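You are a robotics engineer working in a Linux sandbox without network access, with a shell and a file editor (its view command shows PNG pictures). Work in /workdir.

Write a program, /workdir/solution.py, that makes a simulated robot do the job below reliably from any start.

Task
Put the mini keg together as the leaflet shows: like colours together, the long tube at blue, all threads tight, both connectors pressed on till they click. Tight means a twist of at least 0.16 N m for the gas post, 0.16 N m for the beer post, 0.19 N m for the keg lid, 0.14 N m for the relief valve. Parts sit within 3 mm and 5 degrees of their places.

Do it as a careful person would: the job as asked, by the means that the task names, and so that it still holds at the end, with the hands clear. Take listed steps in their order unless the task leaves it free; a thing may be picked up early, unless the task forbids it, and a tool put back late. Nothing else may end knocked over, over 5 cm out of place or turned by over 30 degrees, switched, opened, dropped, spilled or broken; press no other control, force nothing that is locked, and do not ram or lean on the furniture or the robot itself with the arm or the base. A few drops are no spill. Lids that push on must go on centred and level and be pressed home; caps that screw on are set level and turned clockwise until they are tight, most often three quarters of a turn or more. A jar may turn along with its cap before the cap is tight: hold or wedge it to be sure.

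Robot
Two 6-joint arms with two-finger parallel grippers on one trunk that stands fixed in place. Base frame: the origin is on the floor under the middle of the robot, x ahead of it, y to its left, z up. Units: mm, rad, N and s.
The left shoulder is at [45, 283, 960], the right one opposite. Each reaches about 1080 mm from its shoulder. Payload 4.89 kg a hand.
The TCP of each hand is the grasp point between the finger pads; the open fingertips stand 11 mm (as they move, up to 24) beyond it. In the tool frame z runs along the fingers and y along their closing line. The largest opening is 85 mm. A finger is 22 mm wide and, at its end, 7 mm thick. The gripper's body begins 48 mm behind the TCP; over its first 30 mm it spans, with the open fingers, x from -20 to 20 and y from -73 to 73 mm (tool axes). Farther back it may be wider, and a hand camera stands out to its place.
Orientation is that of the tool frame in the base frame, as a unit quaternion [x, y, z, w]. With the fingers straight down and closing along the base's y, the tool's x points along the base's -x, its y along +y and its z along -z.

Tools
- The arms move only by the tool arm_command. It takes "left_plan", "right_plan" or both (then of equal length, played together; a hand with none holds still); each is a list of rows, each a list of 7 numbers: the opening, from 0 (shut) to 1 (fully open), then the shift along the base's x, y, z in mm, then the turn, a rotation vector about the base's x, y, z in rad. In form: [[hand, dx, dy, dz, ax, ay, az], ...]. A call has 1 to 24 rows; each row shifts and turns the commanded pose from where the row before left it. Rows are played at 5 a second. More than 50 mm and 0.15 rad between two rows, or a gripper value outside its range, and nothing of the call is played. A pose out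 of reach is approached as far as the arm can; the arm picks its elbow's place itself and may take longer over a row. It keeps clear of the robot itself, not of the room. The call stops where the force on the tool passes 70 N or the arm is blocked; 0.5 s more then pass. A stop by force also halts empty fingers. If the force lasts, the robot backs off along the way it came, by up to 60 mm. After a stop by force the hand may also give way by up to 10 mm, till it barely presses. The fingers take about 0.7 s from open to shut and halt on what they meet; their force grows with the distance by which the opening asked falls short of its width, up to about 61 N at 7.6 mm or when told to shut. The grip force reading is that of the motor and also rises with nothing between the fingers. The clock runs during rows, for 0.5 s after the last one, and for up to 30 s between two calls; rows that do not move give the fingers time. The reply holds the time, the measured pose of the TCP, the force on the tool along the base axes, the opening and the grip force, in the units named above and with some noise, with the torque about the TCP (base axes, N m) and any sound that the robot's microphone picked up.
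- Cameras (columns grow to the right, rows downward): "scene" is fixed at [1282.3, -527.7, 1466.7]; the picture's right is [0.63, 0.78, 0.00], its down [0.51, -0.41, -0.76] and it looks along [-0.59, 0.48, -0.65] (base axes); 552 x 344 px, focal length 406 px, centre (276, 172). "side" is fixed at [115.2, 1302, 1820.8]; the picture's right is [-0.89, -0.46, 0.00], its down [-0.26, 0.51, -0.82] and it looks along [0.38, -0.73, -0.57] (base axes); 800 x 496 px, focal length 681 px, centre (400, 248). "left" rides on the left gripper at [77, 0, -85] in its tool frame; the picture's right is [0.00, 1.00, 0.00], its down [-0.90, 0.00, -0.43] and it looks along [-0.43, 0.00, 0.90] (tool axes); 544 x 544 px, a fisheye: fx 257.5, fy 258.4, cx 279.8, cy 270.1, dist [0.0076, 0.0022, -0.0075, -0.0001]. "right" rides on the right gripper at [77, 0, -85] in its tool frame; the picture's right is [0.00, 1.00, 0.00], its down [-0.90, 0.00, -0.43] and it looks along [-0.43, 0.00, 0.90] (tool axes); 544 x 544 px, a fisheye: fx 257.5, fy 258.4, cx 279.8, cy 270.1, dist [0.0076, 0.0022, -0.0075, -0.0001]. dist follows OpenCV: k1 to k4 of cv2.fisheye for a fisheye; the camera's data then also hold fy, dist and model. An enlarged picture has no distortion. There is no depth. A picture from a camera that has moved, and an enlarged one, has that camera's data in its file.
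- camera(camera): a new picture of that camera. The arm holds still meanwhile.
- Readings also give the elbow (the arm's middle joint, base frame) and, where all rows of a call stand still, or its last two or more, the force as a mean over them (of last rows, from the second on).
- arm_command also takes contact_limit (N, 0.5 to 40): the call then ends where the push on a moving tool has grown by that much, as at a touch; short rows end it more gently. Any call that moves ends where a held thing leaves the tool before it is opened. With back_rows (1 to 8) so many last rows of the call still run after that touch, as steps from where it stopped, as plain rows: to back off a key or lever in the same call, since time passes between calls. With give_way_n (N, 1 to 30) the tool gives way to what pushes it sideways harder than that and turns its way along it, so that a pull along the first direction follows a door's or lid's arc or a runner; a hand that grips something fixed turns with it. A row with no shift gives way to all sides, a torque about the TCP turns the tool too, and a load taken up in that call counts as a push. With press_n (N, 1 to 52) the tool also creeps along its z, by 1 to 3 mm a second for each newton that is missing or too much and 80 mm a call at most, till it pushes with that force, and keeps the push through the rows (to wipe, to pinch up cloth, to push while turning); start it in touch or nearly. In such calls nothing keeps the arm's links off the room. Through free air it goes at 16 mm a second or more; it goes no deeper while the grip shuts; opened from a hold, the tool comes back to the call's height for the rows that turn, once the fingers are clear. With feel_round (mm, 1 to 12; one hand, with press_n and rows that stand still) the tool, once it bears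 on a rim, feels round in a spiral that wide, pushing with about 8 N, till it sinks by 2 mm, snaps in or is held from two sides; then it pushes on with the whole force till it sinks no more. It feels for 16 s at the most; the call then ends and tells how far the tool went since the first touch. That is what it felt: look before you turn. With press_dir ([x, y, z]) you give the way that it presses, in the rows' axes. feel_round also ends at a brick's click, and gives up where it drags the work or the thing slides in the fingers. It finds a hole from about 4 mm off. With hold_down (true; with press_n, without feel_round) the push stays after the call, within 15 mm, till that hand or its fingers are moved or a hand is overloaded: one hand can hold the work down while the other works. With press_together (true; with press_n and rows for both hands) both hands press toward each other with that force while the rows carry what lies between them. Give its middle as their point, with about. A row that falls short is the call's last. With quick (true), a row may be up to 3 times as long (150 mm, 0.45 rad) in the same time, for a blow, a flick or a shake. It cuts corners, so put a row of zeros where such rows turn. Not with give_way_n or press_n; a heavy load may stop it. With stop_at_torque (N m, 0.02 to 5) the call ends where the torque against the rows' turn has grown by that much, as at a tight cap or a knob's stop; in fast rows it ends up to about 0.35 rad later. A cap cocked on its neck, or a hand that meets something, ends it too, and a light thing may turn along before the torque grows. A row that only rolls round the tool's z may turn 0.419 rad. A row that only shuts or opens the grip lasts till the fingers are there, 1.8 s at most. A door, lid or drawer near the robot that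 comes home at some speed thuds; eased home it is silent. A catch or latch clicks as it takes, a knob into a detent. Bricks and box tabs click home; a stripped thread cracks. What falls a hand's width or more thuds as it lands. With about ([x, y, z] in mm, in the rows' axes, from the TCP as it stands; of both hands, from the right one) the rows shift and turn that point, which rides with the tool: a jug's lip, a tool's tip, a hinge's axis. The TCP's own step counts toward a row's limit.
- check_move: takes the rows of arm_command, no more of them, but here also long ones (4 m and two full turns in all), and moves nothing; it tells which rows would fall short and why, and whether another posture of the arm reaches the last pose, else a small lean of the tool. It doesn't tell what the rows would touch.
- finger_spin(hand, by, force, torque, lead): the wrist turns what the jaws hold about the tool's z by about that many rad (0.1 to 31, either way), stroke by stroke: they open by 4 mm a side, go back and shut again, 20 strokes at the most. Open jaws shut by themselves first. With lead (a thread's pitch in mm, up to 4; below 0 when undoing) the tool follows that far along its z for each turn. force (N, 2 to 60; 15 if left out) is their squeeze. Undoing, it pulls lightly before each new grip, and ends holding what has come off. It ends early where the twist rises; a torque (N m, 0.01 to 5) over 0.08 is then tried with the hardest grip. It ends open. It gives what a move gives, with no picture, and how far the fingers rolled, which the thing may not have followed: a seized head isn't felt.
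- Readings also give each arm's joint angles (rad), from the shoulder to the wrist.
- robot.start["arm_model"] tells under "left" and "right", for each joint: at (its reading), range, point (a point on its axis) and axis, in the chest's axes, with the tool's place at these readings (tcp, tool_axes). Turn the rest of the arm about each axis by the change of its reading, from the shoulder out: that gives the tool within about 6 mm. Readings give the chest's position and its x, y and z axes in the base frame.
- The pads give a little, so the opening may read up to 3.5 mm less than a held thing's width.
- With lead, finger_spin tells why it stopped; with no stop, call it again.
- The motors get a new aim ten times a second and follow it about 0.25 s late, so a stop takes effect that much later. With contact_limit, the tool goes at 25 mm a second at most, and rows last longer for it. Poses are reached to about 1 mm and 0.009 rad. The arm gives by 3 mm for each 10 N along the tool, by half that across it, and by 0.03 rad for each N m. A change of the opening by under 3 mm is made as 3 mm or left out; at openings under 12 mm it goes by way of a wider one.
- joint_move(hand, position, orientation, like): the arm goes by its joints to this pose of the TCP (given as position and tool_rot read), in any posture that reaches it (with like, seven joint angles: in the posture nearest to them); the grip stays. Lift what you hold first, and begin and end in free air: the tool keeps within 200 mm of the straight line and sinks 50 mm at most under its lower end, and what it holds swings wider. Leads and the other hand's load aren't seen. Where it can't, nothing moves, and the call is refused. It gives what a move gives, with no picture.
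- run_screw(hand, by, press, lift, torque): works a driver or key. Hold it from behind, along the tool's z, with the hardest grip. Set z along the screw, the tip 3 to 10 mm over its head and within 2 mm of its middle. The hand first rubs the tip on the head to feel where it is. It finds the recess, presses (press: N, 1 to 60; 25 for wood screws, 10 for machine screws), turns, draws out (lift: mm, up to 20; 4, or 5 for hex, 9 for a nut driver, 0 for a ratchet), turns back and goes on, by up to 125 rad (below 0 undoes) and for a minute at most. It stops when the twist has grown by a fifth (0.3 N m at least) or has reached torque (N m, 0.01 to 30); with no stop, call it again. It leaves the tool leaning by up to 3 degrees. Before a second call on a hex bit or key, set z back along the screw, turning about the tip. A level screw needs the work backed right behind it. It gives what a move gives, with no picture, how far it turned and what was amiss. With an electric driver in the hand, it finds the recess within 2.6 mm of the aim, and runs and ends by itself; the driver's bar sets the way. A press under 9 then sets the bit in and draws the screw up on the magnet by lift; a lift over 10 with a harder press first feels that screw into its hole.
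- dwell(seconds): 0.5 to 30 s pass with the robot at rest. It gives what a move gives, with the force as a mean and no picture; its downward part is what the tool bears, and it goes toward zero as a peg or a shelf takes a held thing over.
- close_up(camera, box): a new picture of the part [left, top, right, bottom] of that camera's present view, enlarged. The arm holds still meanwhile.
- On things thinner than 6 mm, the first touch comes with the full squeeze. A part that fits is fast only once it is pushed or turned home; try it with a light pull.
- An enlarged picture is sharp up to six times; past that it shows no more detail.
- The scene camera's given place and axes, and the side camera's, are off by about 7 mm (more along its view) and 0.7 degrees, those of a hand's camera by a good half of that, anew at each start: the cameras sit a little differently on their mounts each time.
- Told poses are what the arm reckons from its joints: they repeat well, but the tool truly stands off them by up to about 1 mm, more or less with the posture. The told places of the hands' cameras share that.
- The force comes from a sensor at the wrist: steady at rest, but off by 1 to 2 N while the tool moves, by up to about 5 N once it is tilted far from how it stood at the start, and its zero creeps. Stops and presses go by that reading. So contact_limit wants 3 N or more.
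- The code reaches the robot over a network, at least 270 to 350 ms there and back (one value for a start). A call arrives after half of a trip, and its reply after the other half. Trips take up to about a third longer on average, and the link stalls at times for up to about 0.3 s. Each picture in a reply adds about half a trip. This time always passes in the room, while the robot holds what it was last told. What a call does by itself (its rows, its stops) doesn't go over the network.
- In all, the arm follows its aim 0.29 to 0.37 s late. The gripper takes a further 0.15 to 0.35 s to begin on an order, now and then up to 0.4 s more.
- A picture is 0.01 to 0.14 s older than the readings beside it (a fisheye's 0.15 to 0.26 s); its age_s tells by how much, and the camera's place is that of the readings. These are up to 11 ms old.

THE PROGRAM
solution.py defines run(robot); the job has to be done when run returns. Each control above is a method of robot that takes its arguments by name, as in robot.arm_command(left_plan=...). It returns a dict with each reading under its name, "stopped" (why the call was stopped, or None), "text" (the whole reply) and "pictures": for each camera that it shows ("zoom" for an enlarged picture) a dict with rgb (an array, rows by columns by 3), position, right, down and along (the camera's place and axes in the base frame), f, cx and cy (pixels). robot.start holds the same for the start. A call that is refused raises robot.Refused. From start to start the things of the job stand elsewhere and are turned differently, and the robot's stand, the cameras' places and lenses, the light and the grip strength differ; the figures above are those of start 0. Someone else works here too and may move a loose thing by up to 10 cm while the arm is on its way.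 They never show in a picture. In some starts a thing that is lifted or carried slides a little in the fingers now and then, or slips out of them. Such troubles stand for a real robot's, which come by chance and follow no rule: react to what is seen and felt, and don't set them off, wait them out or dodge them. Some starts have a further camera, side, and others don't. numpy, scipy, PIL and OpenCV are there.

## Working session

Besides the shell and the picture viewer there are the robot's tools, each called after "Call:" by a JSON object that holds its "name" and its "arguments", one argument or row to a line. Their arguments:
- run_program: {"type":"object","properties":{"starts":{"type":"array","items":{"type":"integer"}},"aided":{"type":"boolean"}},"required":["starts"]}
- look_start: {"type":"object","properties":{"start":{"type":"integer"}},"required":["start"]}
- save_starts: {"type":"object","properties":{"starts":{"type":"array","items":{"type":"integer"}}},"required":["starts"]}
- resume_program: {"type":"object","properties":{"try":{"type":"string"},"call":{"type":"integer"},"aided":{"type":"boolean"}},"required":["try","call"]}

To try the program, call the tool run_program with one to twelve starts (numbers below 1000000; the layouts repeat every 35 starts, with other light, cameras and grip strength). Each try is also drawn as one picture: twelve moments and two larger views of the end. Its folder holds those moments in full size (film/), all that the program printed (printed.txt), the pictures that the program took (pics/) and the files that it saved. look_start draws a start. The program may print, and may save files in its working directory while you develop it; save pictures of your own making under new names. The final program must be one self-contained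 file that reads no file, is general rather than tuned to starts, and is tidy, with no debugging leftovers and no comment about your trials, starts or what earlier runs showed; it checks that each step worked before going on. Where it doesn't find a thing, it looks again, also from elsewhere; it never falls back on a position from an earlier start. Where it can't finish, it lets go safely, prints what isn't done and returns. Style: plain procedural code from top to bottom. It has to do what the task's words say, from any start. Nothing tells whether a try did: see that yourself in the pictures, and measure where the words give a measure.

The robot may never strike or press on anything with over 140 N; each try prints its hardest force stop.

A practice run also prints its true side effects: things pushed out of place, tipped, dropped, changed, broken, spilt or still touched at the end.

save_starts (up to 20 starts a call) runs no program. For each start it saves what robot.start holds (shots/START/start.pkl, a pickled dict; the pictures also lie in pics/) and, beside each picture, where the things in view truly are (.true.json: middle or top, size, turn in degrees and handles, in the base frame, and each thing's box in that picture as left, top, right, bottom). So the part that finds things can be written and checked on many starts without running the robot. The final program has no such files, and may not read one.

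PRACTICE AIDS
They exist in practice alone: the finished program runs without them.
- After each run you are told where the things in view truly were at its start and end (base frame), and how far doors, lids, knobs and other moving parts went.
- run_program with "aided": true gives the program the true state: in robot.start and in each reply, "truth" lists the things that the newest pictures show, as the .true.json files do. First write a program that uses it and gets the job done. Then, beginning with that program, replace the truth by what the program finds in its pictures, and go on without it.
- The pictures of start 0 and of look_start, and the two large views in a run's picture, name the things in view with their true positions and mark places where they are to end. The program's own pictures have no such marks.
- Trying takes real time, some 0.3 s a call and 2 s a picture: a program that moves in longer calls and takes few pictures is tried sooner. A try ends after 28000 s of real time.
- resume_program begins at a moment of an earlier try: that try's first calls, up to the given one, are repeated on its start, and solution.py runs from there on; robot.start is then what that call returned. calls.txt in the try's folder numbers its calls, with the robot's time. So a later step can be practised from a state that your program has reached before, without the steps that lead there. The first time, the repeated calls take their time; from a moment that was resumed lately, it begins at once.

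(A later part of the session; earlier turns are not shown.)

```bash
cd /workdir; cat src/9_run.py
```

```text
# ---------------------------------------------------------------- the job

STEPS = (("short tube", "long tube"), ("gas poppet", "beer poppet"), ("gas post", "beer post"),
         ("lid",), ("valve",), ("gas connector",), ("beer connector",))


def neighbours(name, spot, reach):
    """The other loose parts that were last seen within reach of a spot, nearest first."""
    gaps = {other: length(carry(thing["pose"], thing["cloud"]) - spot).min() for other, thing in cell["things"].items()
            if other not in (name, "keg") and thing["pose"] is not None}
    return [other for other in sorted(gaps, key=gaps.get) if gaps[other] < reach]


def check_neighbours(name, spot):
    for other in neighbours(name, spot, 180):
        find_again(other, cell["things"][other]["pose"])


def locate(name):
    """Makes sure of where a loose part lies."""
    thing = cell["things"][name]
    spot = thing.get("lost at", work_frame()[:3, 3]) if thing["pose"] is None else heart(name, thing["pose"])
    found = find_near(name, spot) if thing["pose"] is None else find_again(name, thing["pose"])
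    if not found:
        find_keg_again()
        check_neighbours(name, spot)
        thing["not at"].clear()
        found = find_near(name, spot + (25, 25, 0))
    if not found:
        raise GivingUp(f"the {name} cannot be found")


def note_lost(name, pose):
    """Notes where to look for a part that has fallen from a pose; it may have dropped back to where it came from."""
    thing, spot = cell["things"][name], heart(name, pose)
    back = length((spot - heart(name, thing["last seen"]))[:2]) < 20
    thing.update({"pose": thing["last seen"] if back else None, "lost at": np.append(spot[:2], support(spot))})


def set_aside(name):
    """Puts the held part down; tells whether it has rather left the hand over its seat."""
    thing, hand = cell["things"][name], cell["holder"]
    if holds(hand, thing["width"]):
        put_down(hand, name)
    if cell["held"]:
        print("  DROPPED")  # DEBUG
        cell["held"], thing["pose"] = None, tool_pose(hand) @ thing["grip"]
        if length((thing["pose"] - seat_pose(name, 0))[:2, 3]) < 30:
            return True
        note_lost(name, thing["pose"])
    return False


def make_room(name):
    """Frees a part that no hand can grip: takes away a part beside it, pushes it into the open, or moves the keg."""
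    spot = heart(name, cell["things"][name]["pose"])
    for other in neighbours(name, spot, 45):
        plan = find_again(other, cell["things"][other]["pose"]) and plan_pick(other, 10)
        print("  MAKE ROOM", other, bool(plan))  # DEBUG
        if plan:
            take(other, *plan[:3])
            if cell["held"]:
                set_aside(other)
            return
    if not shove(name) and not move_keg_from(spot):
        raise GivingUp(f"the {name} lies where no hand can grip it")


def deliver(name):
    """One attempt to bring a part from where it lies onto its seat; tells whether to look for it there.

    A post that did not go on is first put down again, as it may have upset its poppet.
    """
    thing = cell["things"][name]
    print(name, cell["robot"].n, cell["reading"]["time_s"])  # DEBUG
    tries = 2 if thing["kind"] != "post" else 0 if thing["askew"] else 1
    if not thing["askew"]:
        locate(name)
    plan = plan_pick(name, 10) or plan_pick(name, 4)
    if plan is None:
        make_room(name)
        return thing["askew"]
    hand, tool, grip, suits = plan
    print("  plan", hand, round(grip["tilt"] / DEG), grip["width"], round(grip["price"], 1), suits)  # DEBUG
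    taken = take(name, hand, tool, grip)
    if not taken:
        print("  TAKE FAILED")  # DEBUG
        thing["failed"].append((hand, grip["tilt"]))
    if not cell["held"]:
        check_neighbours(name, heart(name, thing["pose"]))
        return thing["askew"]
    thing["askew"] = False
    for _ in range(tries if taken and suits else 0):
        if holds(hand, thing["width"]) and set_on_seat(hand, name):
            let_go(hand)
            return True
        print("  SET FAILED")  # DEBUG
    return set_aside(name)


def reshape_keg():
    shape = keg_shape()
    for name, (height, yaw) in cell["fitted"].items():
        on_keg = frame(PARTS[name].port + height * UP, yaw * UP)
        shape += [dict(body, pose=on_keg @ body["pose"]) for body in PARTS[name].shape]
    cell["things"]["keg"] = describe("keg", shape, cell["things"]["keg"]["pose"])


def attach(name, height, yaw):
    """Counts a part on its seat as a piece of the keg."""
    cell["fitted"][name] = height, yaw
    cell["things"][name]["pose"] = None
    reshape_keg()


def detach(name):
    """Counts a part on its seat as a thing of its own; gives its height and its yaw."""
    height, yaw = cell["fitted"].pop(name)
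    cell["things"][name]["pose"] = seat_pose(name, height) @ about(2, yaw)
    reshape_keg()
    return height, yaw


def check_seat(name, lowest, leans=()):
    """Looks for a part on its seat, down to some height; gives its height, its offset, its lean and its yaw, or None."""
    port, last = PARTS[name].port, inverse(seat_pose(name, 0)) @ cell["things"][name]["pose"]
    heights = np.arange(lowest, max(last[2, 3], lowest + 3) + 1, 3)
    trials = [frame(port + (lowest + 4) * UP, revolve(circle(8), angle, 0)) for angle in leans] + [frame(port + np.outer(heights, UP))]
    pose = see_on_seat(name, np.concatenate(trials) @ about(2, turn_between(np.eye(4), last)[2]), frame(port + lowest * UP))
    if pose is None:
        return None
    return pose[2, 3] - PLATE, length((heart(name, pose) - port)[:2]), lean(pose), turn_between(np.eye(4), pose)[2]


def rests_squarely(name):
    """Tells whether a part rests squarely on its seat, and notes how it is."""
    thing, part = cell["things"][name], PARTS[name]
    seen = check_seat(name, part.loose, () if thing["kind"] == "tube" else (10 * DEG, 22 * DEG))
    if not seen:
        print("  NOT SEEN", name)  # DEBUG
        thing["askew"] = False
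        note_lost(name, seat_pose(name, 0))
        return False
    height, offset, tilt, yaw = seen
    thing["askew"] = height > part.safe or offset > 3.5 or tilt > 9 * DEG
    thing["askew"] and print("  ASKEW", name)  # DEBUG
    if not thing["askew"]:
        attach(name, part.loose if abs(height - part.loose) < 1.8 else height, yaw)
    return not thing["askew"]


def bring(name):
    """Brings a part onto its seat; before a post goes on, sees that its poppet still stands."""
    thing, poppet = cell["things"][name], name.replace("post", "poppet")
    for _ in range(12):
        if not thing["askew"]:
            draw_keg_near()
            if thing["kind"] == "post":
                detach(poppet)
                if not rests_squarely(poppet):
                    bring(poppet)
        if deliver(name) and rests_squarely(name):
            save_cell(cell["robot"])  # DEBUG
            return
    raise GivingUp(f"the {name} could not be set on its seat")


def fasten(name):
    """Screws, presses or pushes a part home, and sees that it is there."""
    kind, part = cell["things"][name]["kind"], PARTS[name]
    height, yaw = detach(name)
    fast, tilt = kind in ("tube", "poppet"), 0
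    for attempt in itertools.count():
        if fast and height < part.home + 1.8 and tilt < 4 * DEG:
            break
        if attempt == 5:
            raise GivingUp(f"the {name} could not be brought home")
        if kind in THREADS:
            fast = screw_down(name, loose=height > part.home + 1.8)
        elif kind == "connector":
            fast = press_on(name, yaw) or fast
        else:
            push_home(name)
        seen = check_seat(name, part.home) or check_seat(name, part.home)
        if not seen:
            raise GivingUp(f"the {name} is no longer seen on its seat")
        height, _, tilt, yaw = seen
    attach(name, part.home, 0)


def straighten_connectors():
    """Looks at the connectors, which swivel easily, and turns them till both are seen to point as in the leaflet."""
    straight = 0
    for name in ("gas connector", "beer connector") * 4:
        detach(name)
        seen = check_seat(name, PARTS[name].home)
        straight += 1
        if seen and abs(seen[3]) > 2.5 * DEG:
            press_on(name, seen[3], forces=())
            straight = 0
        attach(name, PARTS[name].home, 0)
        if straight == 2:
            return


def assemble(remaining):
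    """Fits the parts in the leaflet's order, striking each off the list once it is home."""
    for hand in HANDS:
        calibrate(hand)
    if not find_everything():
        raise GivingUp("the keg and the boards cannot be found")
    save_cell(cell["robot"])  # DEBUG
    keg_place = cell["things"]["keg"]["pose"][:3, 3].copy()
    for step in STEPS:
        for name in step:
            bring(name)
        for name in step:
            fasten(name)
            remaining.remove(name)
            print("DONE", name)  # DEBUG
        save_cell(cell["robot"])  # DEBUG
    for _ in range(3):
        way_back = (keg_place - cell["things"]["keg"]["pose"][:3, 3]) * (1, 1, 0)
        if length(way_back) > 40:
            move_keg(way_back - 12 * unit(way_back))
    straighten_connectors()


def clear_hands():
    """Puts down what is still held and takes both hands away."""
    if cell["held"]:
        try:
            put_down(cell["holder"], cell["held"])
        except GivingUp:
            nudge(cell["holder"], -400 * UP, speed=5, contact_limit=4)
            let_go(cell["holder"])
    cell["held"] = None
    for hand in HANDS:
        park(hand)


def run(robot):
    set_up(robot)
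    remaining = list(PARTS)
    try:
        assemble(remaining)
        print("The keg is put together.")
    except (GivingUp, robot.Refused) as trouble:
        print(f"Stopped: {trouble}. Not done: {', '.join(remaining) or 'putting the keg back'}.")
    clear_hands()
```

```bash
cd /workdir; cat src/6_handle.py; cat lg.sh seg.sh; ls; ls runs 2>/dev/null | tail -15
```

```text
# ---------------------------------------------------------------- taking and putting down

def standoff(hand, tool, opening):
    """A pose near a grip from which the open hand can go straight in, and to which it can back out."""
    back = -tool[:3, 2]
    ways = unit(np.array([back, UP, back + UP, back * (1, 1, 0.2)]))
    paths = frame(ways[:, None] * np.arange(3, 46, 3)[:, None]) @ tool
    gaps = ball_clearance(hand, paths, hand_balls(opening), obstacles(hand), False)
    return paths[np.argmax(np.minimum(gaps.min(axis=1), 2.5) + 0.03 * gaps[:, -1] - 5 * (strain(hand, paths[:, -1]) > 1)), -1]


def still_there(hand, name):
    """A last look before the jaws go round a part; one that is mostly hidden counts as there."""
    thing = cell["things"][name]
    target = heart(name, thing["pose"])
    view = snapshot(hand, target, 42)
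    others = np.concatenate(known_clouds([name])[1:])
    blot(view["free"], view, others[length(others - view["pose"][:3, 3]) < length(target - view["pose"][:3, 3])], 1.5, 0)
    shown = sample(view["free"], project(view, carry(thing["pose"], thing["cloud"]))[None]).mean()
    spread = np.array([1, 1, 1, 0.01, 0.01, 0.01])
    pose, match = fit([view], shape_edges(thing["shape"], 1), thing["pose"], heart(name, np.eye(4)), spread, (3, 1.5, 0.7))
    print("  still there", name, round(match, 2), round(shown, 2), heart(name, pose) - target)  # DEBUG
    match < 0.2 and keep("there " + name, view, thing["shape"], pose)  # DEBUG
    return match > 0.15 * thing["clarity"] or shown < 0.2


def holds(hand, width):
    return width - 4 < jaw_gap(hand) < width + 2.5


def take(name, hand, tool, grip):
    """Grips a part and lifts it; tells whether the hand then holds it."""
    thing = cell["things"][name]
    opening = grip["opening"]
    start = standoff(hand, tool, opening)
    set_jaws(hand, opening)
    if not travel(hand, start, rest=2) or not still_there(hand, name):
        return False
    near = shifted(tool, 0.1 * (start[:3, 3] - tool[:3, 3]))
    tips = fingertip(grip["width"]) * UP
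    if move(hand, near, speed=5, contact_limit=8) or steer(hand, tips, point(tool, tips)) > 2:
        move(hand, start, speed=15)
        return False
    set_jaws(hand, grip["width"] - 9)
    print("  gripped", name, jaw_gap(hand), cell["reading"][hand + "_wrist_force"], tool_pose(hand)[:3, 3] - tool[:3, 3])  # DEBUG
    if not holds(hand, grip["width"]):
        if jaw_gap(hand) < max(grip["width"] - 7, 2):
            thing["not at"].append(heart(name, thing["pose"]))
        set_jaws(hand, max(opening, jaw_gap(hand) + 6))
        move(hand, start, speed=15)
        return False
    thing.update(grip=squared(inverse(tool_pose(hand)) @ thing["pose"]), width=grip["width"], opening=opening, pose=None)
    cell.update(held=name, holder=hand)
    nudge(hand, 50 * UP, speed=10, rest=2)
    return holds(hand, grip["width"]) and measure_grip(name, [grip_view(hand, name)])


def squared(grip):
    """A part's pose in the tool frame once the jaws have centred it and lined it up."""
    axis = grip[:3, 2]
    pose = frame(turn=np.cross(axis, unit(axis * (1, 0, 1)))) @ grip
    pose[:3, 3] = grip[:3, 3] * (1, 0, 1)
    return pose


def grip_tilt(grip):
    return np.arctan2(grip[0, 2], -grip[2, 2])


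def grip_view(hand, name):
    """A picture of a held part, with the camera's pose in the tool frame."""
    view = snapshot(hand, heart(name, tool_pose(hand) @ cell["things"][name]["grip"]), 40)
    return dict(view, pose=inverse(view["tool"]) @ view["pose"], free=view["beside fingers"])


def fit_in_jaws(views, thing, grip, pinch, freedom):
    """Fits a held part, which can only slide and swing between the pads; gives the match and its pose.

    One camera hardly tells distance, or the swing of a slim part as a whole, so these are changed little.
    """
    way = pinch - views[0]["pose"][:3, 3]
    sight = frame(pinch) @ about(1, np.arctan2(way[0], way[2]))
    local = inverse(sight) @ grip

    def edges(_, eye):
        points, tangents, across, paints = outline(thing["shape"], point(inverse(local), eye), 0.7)
        return carry(local, points), tangents @ local[:3, :3].T, across @ local[:3, :3].T, paints

    skew = 0.4 / np.clip(length(grip[:3, 3] - pinch), 25, 50)
    swing = 0.002 if thing["kind"] in ("poppet", "tube") else 0.05 * freedom
    spread = np.array([freedom, 0.4, 0.3 * freedom, skew, swing, skew])
    moved, match = fit(views, edges, sight, np.zeros(3), spread, (2.5, 1.2, 0.6))
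    return match, moved @ local


def find_tip(views, shape, grip):
    """Swings a held tube about its flange till its far end lies where the pictures show it, if they do."""
    top = shape[0]["z"].max()
    flange = point(grip, top * UP)
    misses = grid(np.arange(-(top // 5), top // 5, 0.5), np.linspace(-1, 1, 9) * (0.4 + top / 90))
    poses = frame(flange, misses @ [(0, 1, 0), np.cross(grip[:3, 2], (0, 1, 0))] / top) @ frame(-flange) @ grip
    columns = outline(shape, point(inverse(grip), views[0]["pose"][:3, 3]), 0.6)
    end = [column[columns[0][:, 2] < 2.1] for column in columns]
    scores = edge_scores(views, lambda *_: end, poses, 1, 3) - 0.04 * np.minimum(abs(misses) / (3, misses[-1, 1]), 1).sum(axis=1)
    best = scores.argmax()
    rival = scores[abs(misses[:, 0] - misses[best, 0]) > 2.5].max()
    print("  tip", misses[best], scores[best].round(2), rival.round(2))  # DEBUG
    return poses[best] if scores[best] > max(rival, 0.06) + 0.05 else grip


def measure_grip(name, views):
    """Sees how a part sits in the jaws, also after a slide or a swing; tells whether it is there."""
    thing = cell["things"][name]
    known = squared(thing["grip"])
    pinch = point(known, point(inverse(known), (0, 0, fingertip(thing["width"]) - 5)) * UP)
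    match, grip = fit_in_jaws(views, thing, known, pinch, 0.7)
    first = match  # DEBUG
    slips = grid((-4, 0, 4), [0], (-4, 0, 4), [0], np.arange(-3, 4) * 0.035 if name == "long tube" else [0], [0])
    others = [fit_in_jaws(views[-1:], thing, trial, pinch, 1.5)
              for trial in frame(pinch + slips[:, :3], slips[:, 3:]) @ frame(-pinch) @ known]
    slipped = max(others, key=lambda found: found[0] - 0.004 * length(found[1][:3, 3] - grip[:3, 3]))
    slipped = fit_in_jaws(views, thing, slipped[1], pinch, 0.7)
    if slipped[0] > (1.2 if name == "long tube" else 1.35) * match:
        match, grip = slipped
        print("  SLIPPED")  # DEBUG
    if thing["kind"] == "tube" and not tip_hidden(thing, grip_tilt(grip)):
        grip = find_tip(views, thing["shape"], grip)
    print("  in hand", name, round(first, 2), round(slipped[0], 2), grip[:3, 3] - known[:3, 3], turn_between(known, grip) / DEG, (turn_between(known, slipped[1])[1] / DEG).round(1))  # DEBUG
    [keep("grip " + name, dict(view, known=known), thing["shape"], grip) for view in views]  # DEBUG
    if match < 0.12 * thing["clarity"]:
        return False
    thing["grip"] = grip
    held_truth(name)  # DEBUG
    return True


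def held_grip(name):
    thing = cell["things"][name]
    return {"pose": thing["grip"], "width": thing["width"], "opening": thing["opening"], "tilt": grip_tilt(thing["grip"])}


def let_go(hand):
    """Opens the jaws and backs away from what they held."""
    thing = cell["things"][cell["held"]]
    thing["pose"] = tool_pose(hand) @ thing["grip"]
    cell["held"] = None
    if thing["kind"] == "poppet":
        set_jaws(hand, thing["width"] + 3.2)
    set_jaws(hand, thing["opening"])
    move(hand, standoff(hand, tool_pose(hand), jaw_gap(hand)), speed=10)


def put_down(hand, name):
    """Leaves a held part on a board, if it can in such a way that the next grip will suit its seat."""
    thing, grip = cell["things"][name], held_grip(name)
    anyhow = (tool for ease in np.arange(0, 91, 7.5) * DEG for spot in free_spots(hand, name)
              for _, tool in lay_downs(hand, name, grip, spot, ease)[:2])
    for tool in itertools.chain([staging(hand, name, grip)[1]], anyhow):
        if tool is not None and travel(hand, shifted(tool, 30 * UP)):
            if not nudge(hand, -26 * UP, speed=4, contact_limit=5):
                nudge(hand, -8 * UP, speed=0.7, contact_limit=3)
            let_go(hand)
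            thing["put at"].append(heart(name, thing["pose"]))
        if not cell["held"] or not holds(hand, grip["width"]):
            return
    raise GivingUp(f"there is no place to put the {name} down")


def shove(name):
    """Pushes a part some way along the ground with the shut fingers, to where it has most room; tells whether it could."""
    thing = cell["things"][name]
    cloud, middle = carry(thing["pose"], thing["cloud"]), heart(name, thing["pose"])
    hand = nearest_hand(middle)
    tree, others, shut = obstacles(hand), obstacles(hand, [name]), {"width": 0, "opening": 0}
    yaws, tilts = grid(circle(4), (0, 0.6)).T
    options = []
    for angle, rise in itertools.product(circle(24), (2, 5, 11)):
        way = revolve(angle, 1, 0)
        path = cloud[::4] + np.arange(6, 37, 6)[:, None, None] * way
        spot = middle * (1, 1, 0) + (dot(cloud - middle, way).min() - 18) * way + (cloud[:, 2].min() + rise) * UP
        tools = frame(spot + np.outer(PAD_HALF * tilts, UP)) @ about(2, angle + yaws) @ DOWNWARD @ about(1, tilts) @ frame(-fingertip(0) * UP)
        tools = tools[hand_gaps(hand, shifted(tools, 40 * way), shut, others)[0] > 1]
        if len(tools) and spot[2] < cloud[:, 2].max() - 3 and np.all(path[..., 2] > support(path) - 3):
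            room = min(others.query(path[-1])[0].min(), 40) - 20 * np.any(path[-1, :, 2] < ground(path[-1], 10) - 3)
            price, tool = cheapest(hand, tools, shut, tree, 45)
            options.append((price - 0.2 * room + 0.003 * length(spot - shoulder(hand) + 80 * way), tool, way))
    price, tool, way = min(options, key=lambda option: option[0], default=(np.inf, None, None))
    print("  SHOVE", name, price, way)  # DEBUG
    cell["opening"][hand] = 0
    if price == np.inf or not travel(hand, shifted(tool, 45 * UP), rest=4):
        return False
    if not nudge(hand, -45 * UP, speed=5, contact_limit=6):
        nudge(hand, 40 * way, speed=3, contact_limit=8)
    nudge(hand, 45 * UP - 3 * way)
    return True


def move_keg(shift):
    """Lifts the keg a little, by its neck or by the lid once that is on, and sets it down elsewhere.

    The jaws close along the line through the keg's middle, so that it cannot swing between them.
    """
    keg = cell["things"]["keg"]
    width, tips = (57.8, 7) if inside(keg["shape"], NECK + 18 * UP) else (50, 2.7)
    grip = {"width": width, "opening": width + 10}
    yaws, tilts = (grid((-15, 0, 15, 165, 180, 195), (-15, 0, 15)) * DEG).T
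    tools = (keg["pose"] @ frame(NECK + np.outer(tips + PAD_HALF * abs(tilts), UP)) @ about(2, yaws)
             @ DOWNWARD @ about(1, tilts) @ frame(-fingertip(width) * UP))
    beside_neck = carry(keg["pose"], keg["cloud"][length((keg["cloud"] - NECK)[:, :2]) > width / 2 + 1])
    tree = cKDTree(np.concatenate(known_clouds(["keg"]) + [beside_neck]))
    options = [(cheapest(hand, tool[None], grip, tree, 55)[0] + abs(np.sin(yaw)) + abs(tilt), tool, hand)
               for hand in HANDS for tool, yaw, tilt in zip(tools, yaws, tilts)
               if strain(hand, shifted(tool, shift + 55 * UP)) < 1]
    price, tool, hand = min(options, key=lambda option: option[0], default=(np.inf, None, None))
    print("  move keg", shift, price, hand)  # DEBUG
    if price == np.inf:
        return
    set_jaws(hand, grip["opening"])
    if not travel(hand, shifted(tool, 55 * UP), rest=2):
        return
    tool = inverse(keg["pose"]) @ tool
    if sight_keg(hand, NECK, keg["shape"]) and not nudge(hand, -51 * UP, speed=5, contact_limit=6):
        steer(hand, np.zeros(3), (keg["pose"] @ tool)[:3, 3])
        set_jaws(hand, width - 9)
        if holds(hand, width):
            start = tool_pose(hand)[:3, 3]
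            nudge(hand, 9 * UP, speed=3, rest=2)
            nudge(hand, shift, speed=5, contact_limit=10)
            nudge(hand, (start - tool_pose(hand)[:3, 3] - 1.5) * UP, speed=2, contact_limit=12)
            keg["pose"] = shifted(keg["pose"], (tool_pose(hand)[:3, 3] - start) * (1, 1, 0))
    back_off(hand)
    find_keg_again()
    tell(cell["robot"], "keg")  # DEBUG


def back_off(hand):
    set_jaws(hand, jaw_gap(hand) + 10)
    nudge(hand, 55 * UP, speed=10)


def keg_strain(shifts):
    """For shifts of the keg, how hard its farthest port would be to reach from straight above."""
    over_ports = carry(cell["things"]["keg"]["pose"], np.array([GAS_PORT + 112 * UP, BEER_PORT + 112 * UP, NECK + 90 * UP]))
    tools = frame(over_ports + shifts[:, None]) @ DOWNWARD
    return np.min([strain(hand, tools) for hand in HANDS], axis=0).max(axis=1)


def keg_shifts():
    """Shifts of the keg, with prices that grow with their length, with lack of room and with the arms' strain."""
    centre = cell["things"]["keg"]["pose"][:2, 3]
    shifts = grid(*[np.arange(-200, 201, 5)] * 2, [0])
    others = np.concatenate(known_clouds(["keg"]) + [carry(board, board_edges(None, UP)[0]) for board in cell["boards"]])
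    room = cKDTree(others[:, :2]).query(centre + np.multiply.outer((0.4, 0.7, 1), shifts[:, :2]))[0].min(axis=0) - 87
    return shifts, length(shifts) + 2 * np.maximum(60 - room, 0) + 1000 * (np.maximum(keg_strain(shifts) - 0.7, 0) + (room < 8))


def draw_keg_near():
    """Moves the keg, no farther than needed, to where all its ports can be reached from above."""
    for _ in range(3):
        if keg_strain(np.zeros((1, 3))) > 0.9:
            shifts, prices = keg_shifts()
            move_keg(shifts[prices.argmin()])


def move_keg_from(spot):
    """Moves the keg away from a spot at its foot; tells whether it has left it more room."""
    before = (cell["things"]["keg"]["pose"][:3, 3] - spot) * (1, 1, 0)
    if not 85 < length(before) < 150:
        return False
    shifts, prices = keg_shifts()
    move_keg(shifts[np.argmin(prices + 20 * np.maximum(160 - length(before + shifts), 0))])
    return length((cell["things"]["keg"]["pose"][:3, 3] - spot)[:2]) > length(before) + 5
#!/bin/bash
# lg.sh run [grep -E pattern]
grep -E "${2:-.}" /workdir/runs/$1/log.txt | sed -E 's/np.float(64|32)//g; s/\(([-0-9.]+)\)/\1/g; s/ +/ /g; s/([0-9]\.[0-9]{2})[0-9]+/\1/g' | cut -c1-${3:-330}
#!/bin/bash
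# seg.sh RUN FROM TO [drop-regex] [width]
sed -n "/$2/,/$3/p" /workdir/runs/$1/log.txt | grep -Ev "${4:-^$}" | sed -E 's/np.float(64|32)//g; s/\(([-0-9.]+)\)/\1/g; s/ +/ /g; s/([0-9]\.[0-9]{2})[0-9]+/\1/g' | cut -c1-${5:-130}
build.sh
dev
ed.py
exp
kept.py
kn.py
lg.sh
lib.py
mont.py
pics
runs
seg.sh
shots
sm.sh
solution.py
src
start0
strip.py
summ.py
summ2.py
tw.sh
034_start86
034_start88
035_start72
036_start100
036_start101
036_start102
036_start103
036_start104
036_start105
036_start106
036_start107
036_start108
036_start109
036_start110
036_start111
```

```bash
cd /workdir; ./lg.sh 036_start107 . 170 | grep -n -A45 "^valve" | head -120
```

```text
136:valve 456 1242.7
137- inspect valve [0.41] 0.46 [ 643.97 -329.38 753.02] -0.0
138- plan right 0 25.2 0.6 True
139- still there valve 0.01 1.0 [0.06 0.01 0.03]
140- TAKE FAILED
141- inspect beer connector [0.26] 0.33 [ 666.76 -194.1 754.06] -0.6
142:valve 468 1271.5
143- inspect valve [0.41, 0.0] 0.49 [ 618. -360.16 752.58] -0.0
144- inspect valve [0.24] 0.35 [ 617.64 -360.51 751.98] -0.6
145- plan right 55 25.2 0.6 True
146- still there valve 0.47 1.0 [-0.55 0.55 -0.06]
147- gripped valve 24.8 [-0.1, 0.7, 0.3] [-0.24 -0.18 -0.38]
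148- in hand valve 0.39 0.51 [ 0.51 -0.37 0.44] [-0.01 0.26 -0.02] 10.1
149- setting 1.2 54.38
150- in hand valve 0.35 0.36 [-0.66 -0.1 -0.3 ] [0.08 1.52 0.11] 1.2
151- keg 0.37 [0.58 0.07 0.03]
152- lowered valve True 23.0 [ 3.25 -1.61 28.56] 0.4
153- lowered valve True 23.0 [ 1.66 -3.1 28.65] 0.5
154- lowered valve True 23.0 [ 0.01 -7.94 28.73] 1.1
155- lowered valve True 23.0 [ 3.13 -12.12 28.64] 2.9
156- lowered valve True 23.0 [ 5.16 -18.24 28.72] 3.5
157- lowered valve True 23.0 [ 4.58 -21.81 28.78] 4.4
158- lowered valve True 23.0 [ 3.36 -29.83 29.43] 7.0
159- lowered valve True 23.0 [ 6.94 -38.47 28.85] 7.4
160- lowered valve True 23.0 [ 7.75 -44.59 29.93] 9.2
161- lowered valve True 23.0 [ 6.07 -42.99 29.55] 9.8
162- SET FAILED
163- setting 1.1 52.86
164- in hand valve 0.4 0.42 [ 0. -0.02 0.35] [0.27 3.74 0.37] 5.9
165- setting 1.1 49.12
166- in hand valve 0.56 0.67 [-0.04 0.16 0.04] [-0.4 1.34 -0.46] 3.1
167- keg 0.04 [-1.05 0.31 -0.01]
168- inspect keg [0.26, 0.02, 0.02] 0.35 [804.2 3.78 879.78] 2.2
169- SET FAILED
170- move keg [-20. 15. 0.] 0.62 right
171- keg 0.32 [ 0.29 0.56 -0.06]
172- inspect keg [0.31, 0.02, 0.02] 0.35 [785.71 18.64 879.9 ] 2.1
173:valve 593 1623.7
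174- inspect valve [0.45] 0.49 [ 701.75 -332.31 762.06] 0.0
175- plan right 15 25.2 0.6 True
176- still there valve 0.45 1.0 [-0.31 -0.53 -0.25]
177- gripped valve 24.8 [0.7, 1.0, -0.4] [-0.07 -0.33 0.43]
178- in hand valve 0.48 0.57 [-0.83 -0.07 -0.2 ] [-0.18 -2.61 -0.05] -16.1
179- setting 0.6 17.68
180- in hand valve 0.71 0.72 [-0.3 -0.24 0.07] [-0.4 -1.74 -0.13] 0.9
181- keg 0.34 [-0.25 0.4 -0.16]
182- lowered valve True 23.0 [-0.2 -0.53 26.08] 0.5
183- on seat valve 0.4 [-0.03 -0.74 -0.2 ] 0.53 [-0.04 -0.09 25.79] 0.2 120.5
184- keg 0.37 [ 0.64 0.17 -0.06]
185- twist valve 0.26 19
186- on seat valve 0.39 [0.08 0.19 0.39] 0.55 [ 0.18 -0.2 21.19] 0.3 120.4
187-DONE valve
188-gas connector 659 1827.6
189- inspect gas connector [0.22] 0.28 [695.99 279.44 763.01] -0.9
190- plan left 55 31 0.6 True
191- still there gas connector 0.28 1.0 [-0.32 -0.61 -1.21]
192- gripped gas connector 30.4 [-0.2, -0.7, 1.9] [-0.02 0.09 -0.1 ]
193- in hand gas connector 0.22 0.23 [ 0.74 -0.25 0.54] [-0.21 0.79 -0.03] 2.2
194- setting 1.2 54.18
195- in hand gas connector 0.2 0.23 [ 0.1 0.06 -0.08] [ 0.44 -1.73 0.86] 10.3
196- keg 0.34 [ 0.23 -1.16 0.01]
197- lowered gas connector True 33.5 [-0.13 -0.18 36.92] 0.3
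198- on seat gas connector 0.39 [-0.7 0.23 0.57] 0.28 [-0.41 0.17 36.36] 0.2 61.1
199- keg 0.31 [0.58 0.14 0.06]
200- pressed 15 False
201- pressed 28 True
202- on seat gas connector 0.37 [-0.12 -0.63 0.24] 0.24 [ 0.05 0.34 23.51] 0.5 -1.3
203-DONE gas connector
204-beer connector 704 1927.9
205- inspect beer connector [0.27] 0.31 [ 666.82 -194.06 754.19] -0.4
206- plan right 55 31 0.6 True
207- still there beer connector 0.31 1.0 [-0.71 0.25 -0.5 ]
208- gripped beer connector 30.8 [0.7, 0.6, 0.2] [-0.09 0.18 0.23]
209- in hand beer connector 0.29 0.24 [ 0.44 -0.19 0.43] [ 0.46 1.86 -0.89] 4.6
210- setting 1.2 53.13
211- in hand beer connector 0.23 0.27 [ 1.56 -0.06 1.16] [ 0.17 4.11 -0.68] 7.5
212- setting 1.1 49.02
213- in hand beer connector 0.25 0.28 [ 0.15 -0.12 0.1 ] [-0.36 0.32 -0.26] 3.7
214- keg 0.25 [-0.11 1.67 -0. ]
215- lowered beer connector True 33.5 [-0.43 2.04 37.09] 0.7
216- on seat beer connector 0.41 [-0.25 -0.12 -0.03] 0.32 [-0.58 -0.04 36.15] 4.5 125.0
217- keg 0.25 [ 0.38 0.03 -0. ]
218- pressed 15 False
```

```bash
cd /workdir; ls runs/036_start107; head -c 1500 runs/036_start107/calls.log; echo; grep -n "feel_round" runs/036_start107/calls.log | cut -c1-120 | head -20
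```

```text
calls.log
calls.txt
cell0079.pkl
cell0111.pkl
cell0145.pkl
cell0175.pkl
cell0224.pkl
cell0259.pkl
cell0338.pkl
cell0399.pkl
cell0427.pkl
cell0456.pkl
cell0623.pkl
cell0659.pkl
cell0688.pkl
cell0704.pkl
cell0740.pkl
cell0756.pkl
film
film.png
keep001.pkl
keep002.pkl
keep003.pkl
keep004.pkl
keep005.pkl
keep006.pkl
keep007.pkl
keep008.pkl
keep009.pkl
keep010.pkl
keep011.pkl
keep012.pkl
keep013.pkl
keep014.pkl
keep015.pkl
keep016.pkl
keep017.pkl
keep018.pkl
keep019.pkl
keep020.pkl
keep021.pkl
keep022.pkl
keep023.pkl
keep024.pkl
keep025.pkl
keep026.pkl
keep027.pkl
keep028.pkl
keep029.pkl
keep030.pkl
keep031.pkl
keep032.pkl
keep033.pkl
keep034.pkl
keep035.pkl
keep036.pkl
keep037.pkl
keep038.pkl
keep039.pkl
keep040.pkl
keep041.pkl
keep042.pkl
keep043.pkl
keep044.pkl
keep045.pkl
keep046.pkl
keep047.pkl
keep048.pkl
keep049.pkl
keep050.pkl
keep051.pkl
keep052.pkl
keep053.pkl
keep054.pkl
keep055.pkl
keep056.pkl
keep057.pkl
keep058.pkl
keep059.pkl
keep060.pkl
keep061.pkl
keep062.pkl
keep063.pkl
keep064.pkl
keep065.pkl
keep066.pkl
keep067.pkl
keep068.pkl
keep069.pkl
keep070.pkl
keep071.pkl
keep072.pkl
keep073.pkl
keep074.pkl
keep075.pkl
keep076.pkl
keep077.pkl
keep078.pkl
keep079.pkl
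keep080.pkl
keep081.pkl
keep082.pkl
keep083.pkl
keep084.pkl
keep085.pkl
keep086.pkl
keep087.pkl
keep088.pkl
keep089.pkl
keep090.pkl
keep091.pkl
keep092.pkl
keep093.pkl
keep094.pkl
keep095.pkl
keep096.pkl
keep097.pkl
keep098.pkl
keep099.pkl
keep100.pkl
keep101.pkl
keep102.pkl
keep103.pkl
keep104.pkl
keep105.pkl
keep106.pkl
keep107.pkl
keep108.pkl
keep109.pkl
keep110.pkl
keep111.pkl
keep112.pkl
keep113.pkl
keep114.pkl
keep115.pkl
keep116.pkl
keep117.pkl
keep118.pkl
keep119.pkl
keep120.pkl
keep121.pkl
keep122.pkl
keep123.pkl
log.txt
pics
printed.txt
solution.py
1 2.4 arm_c l x7 o85.0 [-145.2 206.6 80.3] [0. 0. 0.] -> p[440.1 439.7 1110.5] f[0.0 0.1 0.3] t[0.01 -0.01 -0.01] w85.2 j-0.41
2 5.0 arm_c l x3 o17.0 [0. 0. 0.] [0. 0. 0.] -> p[440.4 439.6 1110.4] f[-0.2 0.16 -0.05] t[-0.01 -0.07 -0.01] w17.2 j-0.41
3 6.3 arm_c l x2 o17.0 [0. 0. 0.] [0. 0. 0.] -> p[440.4 439.6 1110.4] f[-0.22 0.14 -0.08] t[-0.02 -0.03 -0.01] w17.2 j-0.41
4 close {camera: left box: [155 221 402 468]}
5 9.2 arm_c l x3 o85.0 [0. 0. 0.] [0. 0. 0.] -> p[440.4 439.6 1110.4] f[-0.24 0.16 -0.04] t[-0.02 -0.06 -0.01] w85.2 j-0.41
6 10.6 arm_c l x2 o85.0 [0. 0. 0.] [0. 0. 0.] -> p[440.4 439.6 1110.4] f[-0.24 0.17 -0.06] t[0.02 -0.04 -0.01] w85.2 j-0.41
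7 close {camera: left box: [155 221 402 468]}
8 15.4 arm_c r x6 o85.0 [-143.8 -168.9 72.1] [-0. 0. -0.] -> p[440.1 -440.6 1109.8] f[0.7 -0.3 -0.3] t[0.07 0.12 0.01] w85.2 j-0.42
9 17.8 arm_c r x3 o17.0 [0. 0. 0.] [0. 0. 0.] -> p[440.4 -440.1 1109.7] f[0.14 -0.15 -0.19] t[0.05 0.01 0.0] w17.6 j-0.41
10 19.2 arm_c r x2 o17.0 [0. 0. 0.] [0. 0. 0.] -> p[440.4 -440.1 1109.7] f[0.12 -0.16 -0.19] t[0.06 0.05 0.01] w17.6 j-0.41
11 close {camera: right box: [155 221 402 468]}
12 22.1 arm_c r x3 o85.0 [0. 0. 0.] [0. 0. 0.] -> p[440.4 -440.1 1109.7] f[0.1 -0.2 -0.17] t[0.07 0.01 0.0] w85.2 j-0.41
13 23.4 arm_c r x2 o85.0 [0. 0. 0.] [0. 0. 0.] -> p[440.4 -440.1 1109.7] f[0.13 -0.22 -0.2] t[0.07 0.0 -0.01] w85.2 j-0.41
14 close {camera: right box: [155 221 402 468]}
15 30.2 arm_c r x11 o85.0 [ 357.3 135.5 -120.5] [-0.09 0.25 0.7 ] ->
499:499 1333.8 arm_c {press_n: 5 press_dir: [0 0 -1] feel_round: 2.5} r x2 o16.2 [0. 0. 0.] [0. 0. 0.] -> p[793.7 7.6 93
506:506 1348.9 arm_c {press_n: 5 press_dir: [0 0 -1] feel_round: 2.5} r x2 o16.2 [0. 0. 0.] [0. 0. 0.] -> p[792.2 6.1 93
513:513 1374.2 arm_c {press_n: 5 press_dir: [0 0 -1] feel_round: 2.5} r x2 o16.2 [0. 0. 0.] [0. 0. 0.] -> p[791.4 0.4 93
519:519 1395.7 arm_c {press_n: 5 press_dir: [0 0 -1] feel_round: 2.5} r x2 o16.2 [0. 0. 0.] [0. 0. 0.] -> p[794.7 -4.8 9
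523:523 1413.6 arm_c {press_n: 5 press_dir: [0 0 -1] feel_round: 2.5} r x2 o16.2 [0. 0. 0.] [0. 0. 0.] -> p[797.4 -11.4 
527:527 1435.7 arm_c {press_n: 5 press_dir: [0 0 -1] feel_round: 2.5} r x2 o16.2 [0. 0. 0.] [0. 0. 0.] -> p[797.8 -15.6 
531:531 1455.5 arm_c {press_n: 5 press_dir: [0 0 -1] feel_round: 2.5} r x2 o16.2 [0. 0. 0.] [0. 0. 0.] -> p[797.6 -24.9 
535:535 1475.1 arm_c {press_n: 5 press_dir: [0 0 -1] feel_round: 2.5} r x2 o16.2 [0. 0. 0.] [0. 0. 0.] -> p[802.5 -33.8 
539:539 1496.0 arm_c {press_n: 5 press_dir: [0 0 -1] feel_round: 2.5} r x2 o16.2 [0. 0. 0.] [0. 0. 0.] -> p[802.9 -40.7 
543:543 1508.4 arm_c {press_n: 5 press_dir: [0 0 -1] feel_round: 2.5} r x2 o16.2 [0. 0. 0.] [0. 0. 0.] -> p[801.3 -39.4 
617:617 1681.0 arm_c {press_n: 5 press_dir: [0 0 -1] feel_round: 2.5} r x2 o16.2 [0. 0. 0.] [0. 0. 0.] -> p[786.1 -16.1 
733:733 2000.9 arm_c {press_n: 5 press_dir: [0 0 -1] feel_round: 2.5} r x2 o22.0 [0. 0. 0.] [0. 0. 0.] -> p[748.9 42.0 9
```

```bash
cd /workdir; cat exp/common.py; for r in runs/03[1246]_start*; do grep -H "lowered" $r/log.txt; done | sed -E 's/np.float(64|32)//g; s/\(([-0-9.]+)\)/\1/g; s/ +/ /g; s#runs/##; s#/log.txt: lowered##' > /tmp/low.txt; wc -l /tmp/low.txt; grep -c . /tmp/low.txt; grep valve /tmp/low.txt | awk '{print}' | cut -c1-80 | column -c 200 | head -50
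```

```text
# ---- development only
import sys, pickle, time, traceback
np.set_printoptions(precision=2,suppress=True,linewidth=200)
TRUTH={}
NAMES={'mini keg':'keg','short dip tube':'short tube','long dip tube':'long tube','keg lid':'lid','relief valve':'valve'}
def note_truth(r):
    for t in r.get('truth') or []:
        if isinstance(t,str): continue
        n=NAMES.get(t['name'],t['name'])
        if n=='poppet':
            ks=[k for k in TRUTH if k.startswith('poppet')]
            near=[k for k in ks if length(np.subtract(TRUTH[k]['centre'],t['centre']))<120]
            n=near[0] if near else 'poppet%d'%len(ks)
        TRUTH[n]=t
class Spy:
    def __init__(s,r): s.r=r; s.start=r.start; s.Refused=r.Refused; s.n=0; s.last=r.start; s.take(r.start)
    def take(s,x):
        t=x.get('truth')
        if isinstance(t,dict): t=t.get('things')
        note_truth({'truth':t})
    def note(s,k,a,x):
        h=a.get('hand') or ('left' if 'left_plan' in a else 'right'); rows=a.get(h+'_plan')
        t='%d %s %s %s'%(s.n,x.get('time_s',''),k[:5],{p:q for p,q in a.items() if not p.endswith('_plan')} or '')
        if rows: t+=' %s x%d o%.1f %s %s'%(h[0],len(rows),rows[-1][0]*85,np.sum(rows,axis=0)[1:4].round(1),np.sum(rows,axis=0)[4:].round(2))
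        if h+'_position' in x: t+=' -> p%s f%s t%s w%s j%.2f %s'%(x[h+'_position'],x.get(h+'_mean force') or x[h+'_wrist_force'],x[h+'_wrist_torque'],x[h+'_gripper_width'],x[h+'_joint angles'][-1],' | '.join(l for l in x['text'].split('\n') if not l.startswith(('left_','right_','chest','time','truth')) and 'joints allow' not in l and 'stops so far' not in l)[:200])
        open('calls.log','a').write(' '.join(t.replace(',','').replace("'",'').split())+'\n')
    def __getattr__(s,k):
        def f(**a):
            x=getattr(s.r,k)(**a); s.n+=1; s.last=x; s.take(x)
            try: s.note(k,a,x)
            except Exception as e: print('note',e,list(x))
            return x
        return f
def slim(v,**k):
    return None if v is None else dict({a:b for a,b in v.items() if a not in('maps',)},**k)
main=run
def choose(r): return r
def run(robot):
    sys.stdout=open('log.txt','w',buffering=1)
    try: main(Spy(robot))
    except Exception: traceback.print_exc(file=sys.stdout)
KEPT=[]
def keep(tag,view,shape,pose):
    KEPT.append(dict(slim(view),tag=tag,shape=shape,fit=pose)); pickle.dump(KEPT[-1],open('keep%03d.pkl'%len(KEPT),'wb'))
def tell(robot,n):
    if not TRUTH: return
    r=robot.camera(camera='scene'); k=TRUTH['keg']; K=frame([*k['centre'][:2],740],[0,0,k['yaw']*DEG])
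    for m,t in TRUTH.items():
        if m==n or ('poppet' in n and 'poppet' in m and t['centre'][2]>800 and length(point(inverse(K),t['centre'])-PARTS[n].port)<60): print('  TRUE',m,point(inverse(K),t['centre']),t['tilt'],t['yaw']-k['yaw'],np.subtract(t['foot_top_z'],880),'keg',k['centre'],k['yaw'],'call',robot.n)
def save_cell(robot):
    pickle.dump({k:v for k,v in cell.items() if k not in('robot','reading')},open('cell%04d.pkl'%robot.n,'wb'))
def resume(robot,path=None):
    robot.start=dict(robot.start,pictures={h:robot.camera(camera=h)['pictures'][h] for h in HANDS})
    if 'left_position' not in robot.start: robot.start=dict(robot.dwell(seconds=.5),pictures=robot.start['pictures'])
    set_up(robot)
    if path:
        try: cell.update(pickle.load(open('/workdir/runs/'+path,'rb'))); print('loaded')
        except Exception as e: print('no load',e)
def held_truth(n):
    t=cell['robot'].last.get('truth') if hasattr(cell.get('robot'),'last') else None
    if isinstance(t,dict): t=t.get('things')
    th=cell['things'][n]; P=tool_pose(cell['holder'])@th['grip']; c=carry(P,th['cloud']); m=point(P,(0,0,th['shape'][0]['z'].max()/2))
    for x in t or []:
        if not isinstance(x,str) and n.split()[-1] in x['name'] and length(m-x['centre'])<30: print('  HELD TRUE',x['centre']-m,'tilt',x['tilt'],round(lean(P)/DEG,1))
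839 /tmp/low.txt
839bash: column: command not found
```

```bash
cd /workdir; sed -n 490,520p runs/036_start107/calls.log | cut -c1-400; sed -n 617p runs/036_start107/calls.log | cut -c1-400;  cat ed.py
```

```text
490 close {camera: right box: [198 248 361 412]}
491 1317.9 arm_c r x3 o16.2 [-20.8 9.4 0.7] [-0.03 0.01 0. ] -> p[789.7 8.6 963.7] f[2.8 -0.5 -0.1] t[0.08 0.24 0.23] w24.8 j2.38
492 1320.0 arm_c {contact_limit: 5} r x6 o16.2 [ 0. 0. -18.] [0. 0. 0.] -> p[790.2 8.8 945.2] f[2.5 0.99 -0.16] t[-0.07 0.23 0.18] w24.8 j2.38
493 close {camera: right box: [209 272 348 411]}
494 close {camera: right box: [145 202 371 428]}
495 1322.9 arm_c {contact_limit: 10} r x2 o16.2 [ 0.2 0.5 -4.1] [0. 0. 0.] -> p[789.9 8.8 941.3] f[2.1 -0.1 -0.9] t[0.11 0.14 0.16] w24.8 j2.38
496 1324.2 arm_c {contact_limit: 10} r x2 o16.2 [ 0.5 0.5 -0.2] [0. 0. 0.] -> p[790.4 10.2 941.3] f[2.7 0.5 0.0] t[-0.05 0.23 0.21] w24.8 j2.39
497 1325.6 arm_c {contact_limit: 10} r x2 o16.2 [-0. -0.9 -0.2] [0. 0. 0.] -> p[790.8 9.4 941.0] f[2.6 0.1 -0.8] t[0.08 0.19 0.2] w24.8 j2.38
498 1327.7 arm_c {contact_limit: 4} r x10 o16.2 [ 0. 0. -10.9] [0. 0. 0.] -> p[790.5 8.8 935.8] f[2.2 0.9 -0.3] t[0.15 0.23 0.2] w24.8 j2.39 stopped in row 6 (right hand): the force on the tool changed by as much as was asked; the commanded pose now lies on the rows line as far along as the tool got
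499 1333.8 arm_c {press_n: 5 press_dir: [0 0 -1] feel_round: 2.5} r x2 o16.2 [0. 0. 0.] [0. 0. 0.] -> p[793.7 7.6 935.7] f[1.95 -0.28 3.63] t[0.13 0.18 0.18] w24.8 j2.39 the right tool went since the first touch: [3.1 -1.2 0.1] | stopped in row 2 (right hand): it sank and bears again or is held from two sides; the commanded pose is now the measured one
500 1335.0 arm_c r x1 o16.2 [0. 0. 3.] [0. 0. 0.] -> p[793.8 7.6 935.8] f[2.4 -0.2 -9.2] t[0.07 0.22 0.22] w24.8 j2.39
501 1337.2 arm_c {contact_limit: 10} r x2 o16.2 [-2.3 1.8 3. ] [0. 0. 0.] -> p[791.3 8.8 941.0] f[2.4 0.4 0.1] t[0.08 0.17 0.2] w24.8 j2.39
502 1338.6 arm_c {contact_limit: 10} r x2 o16.2 [ 0.1 0.5 -2.3] [0. 0. 0.] -> p[791.1 9.0 941.0] f[3.2 -0.8 3.0] t[0.08 0.13 0.21] w24.8 j2.39
503 1340.0 arm_c {contact_limit: 10} r x2 o16.2 [ 0.2 0.2 -2.3] [0. 0. 0.] -> p[791.2 9.3 940.9] f[0.9 -2.0 8.3] t[0.12 0.12 0.21] w24.8 j2.39
504 1341.3 arm_c {contact_limit: 10} r x2 o16.2 [ 0. -0. -2.2] [0. 0. 0.] -> p[791.3 9.3 940.8] f[2.0 0.7 12.5] t[0.21 0.11 0.18] w24.8 j2.39
505 1343.0 arm_c {contact_limit: 4} r x9 o16.2 [ 0. 0. -10.8] [0. 0. 0.] -> p[791.4 9.3 940.9] f[2.4 0.6 0.3] t[0.09 0.14 0.15] w24.8 j2.39 stopped in row 4 (right hand): the force on the tool changed by as much as was asked; the commanded pose now lies on the rows line as far along as the tool got
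506 1348.9 arm_c {press_n: 5 press_dir: [0 0 -1] feel_round: 2.5} r x2 o16.2 [0. 0. 0.] [0. 0. 0.] -> p[792.2 6.1 935.8] f[2.03 0.39 3.61] t[0.11 0.23 0.21] w24.8 j2.39 the right tool went since the first touch: [0.7 -3.0 -5.1] | stopped in row 2 (right hand): it sank and bears again or is held from two sides; the commanded pose is now the measured one
507 1350.0 arm_c r x1 o16.2 [0. 0. 3.] [0. 0. 0.] -> p[792.0 6.2 940.0] f[1.9 -0.4 -1.0] t[0.15 0.14 0.17] w24.8 j2.38
508 1351.4 arm_c {contact_limit: 10} r x2 o16.2 [-2.2 3.8 -1.2] [0. 0. 0.] -> p[791.5 6.7 938.2] f[5.9 -5.8 -0.7] t[-0.01 0.11 0.19] w24.8 j2.39
509 1352.7 arm_c {contact_limit: 10} r x2 o16.2 [-1.9 3.4 0.7] [0. 0. 0.] -> p[789.9 8.8 939.7] f[6.2 -7.5 1.2] t[-0.14 0.11 0.15] w24.8 j2.39
510 1354.1 arm_c {contact_limit: 10} r x2 o16.2 [-0.3 1.4 -0.8] [0. 0. 0.] -> p[789.5 10.1 940.1] f[5.1 -9.1 3.3] t[-0.15 0.09 0.12] w24.8 j2.40
511 1355.5 arm_c {contact_limit: 10} r x2 o16.2 [ 0. 0.1 -1.2] [0. 0. 0.] -> p[789.6 10.4 938.2] f[3.3 -8.6 2.6] t[-0.21 0.11 0.06] w24.8 j2.40
512 1357.2 arm_c {contact_limit: 4} r x7 o16.2 [ 0. 0. -8.] [0. 0. 0.] -> p[790.4 7.0 937.0] f[2.7 -4.9 -1.0] t[-0.04 0.2 0.16] w24.8 j2.39 stopped in row 5 (right hand): the force on the tool changed by as much as was asked; the commanded pose now lies on the rows line as far along as the tool got
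513 1374.2 arm_c {press_n: 5 press_dir: [0 0 -1] feel_round: 2.5} r x2 o16.2 [0. 0. 0.] [0. 0. 0.] -> p[791.4 0.4 935.6] f[3.1 -0.67 3.34] t[0.09 0.14 0.2] w24.8 j2.30 the right tool went since the first touch: [0.9 -6.7 -0.5]
514 1375.5 arm_c r x1 o16.2 [0. 0. 3.] [0. 0. 0.] -> p[791.3 1.0 936.3] f[3.2 -0.4 -1.3] t[0.05 0.11 0.12] w24.8 j2.30
515 1377.0 arm_c {contact_limit: 10} r x3 o16.2 [-0. 6.4 2.3] [0. 0. 0.] -> p[790.9 4.7 939.8] f[3.9 -7.1 -0.1] t[-0.14 0.22 0.23] w24.8 j2.30
516 1378.4 arm_c {contact_limit: 10} r x2 o16.2 [ 0.5 2.8 -1.1] [0. 0. 0.] -> p[791.9 6.8 939.3] f[3.4 -8.6 0.9] t[-0.08 0.11 0.18] w24.8 j2.30
517 1379.8 arm_c {contact_limit: 10} r x2 o16.2 [-0.5 0.7 -0.6] [0. 0. 0.] -> p[791.5 7.3 939.4] f[3.6 -9.2 2.6] t[-0.14 0.1 0.15] w24.8 j2.30
518 1381.5 arm_c {contact_limit: 4} r x8 o16.2 [ 0. 0. -9.5] [0. 0. 0.] -> p[791.5 4.4 937.9] f[2.8 -6.2 -1.1] t[-0.11 0.24 0.24] w24.8 j2.30 stopped in row 4 (right hand): the force on the tool changed by as much as was asked; the commanded pose now lies on the rows line as far along as the tool got
519 1395.7 arm_c {press_n: 5 press_dir: [0 0 -1] feel_round: 2.5} r x2 o16.2 [0. 0. 0.] [0. 0. 0.] -> p[794.7 -4.8 935.0] f[2.3 -1.63 3.81] t[0.13 0.09 0.18] w24.8 j2.25 the right tool went since the first touch: [3.4 -8.1 -1.4]
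520 1397.0 arm_c r x1 o16.2 [0. 0. 3.] [0. 0. 0.] -> p[794.7 -5.1 936.0] f[7.2 1.4 -1.3] t[0.06 0.11 0.22] w24.8 j2.24
617 1681.0 arm_c {press_n: 5 press_dir: [0 0 -1] feel_round: 2.5} r x2 o16.2 [0. 0. 0.] [0. 0. 0.] -> p[786.1 -16.1 937.5] f[0.49 -0.04 3.47] t[-0.13 0.2 0.01] w24.8 j1.41 the right tool went since the first touch: [0.2 -0.3 0.0] | stopped in row 2 (right hand): it sank and bears again or is held from two sides; the commanded pose is now the measured one
def sub(p,a,b,n=1):
    p='/workdir/src/'+[f for f in sorted(__import__('os').listdir('/workdir/src')) if f.startswith(str(p))][0]; s=open(p).read()
    if isinstance(a,tuple):
        i=s.index(a[0]); j=s.index(a[1],i) if a[1] else len(s); s=s[:i]+b+s[j:]
    else:
        assert s.count(a)>=1 and (n==0 or s.count(a)==n),(a,s.count(a)); s=s.replace(a,b)
    open(p,'w').write(s)
```

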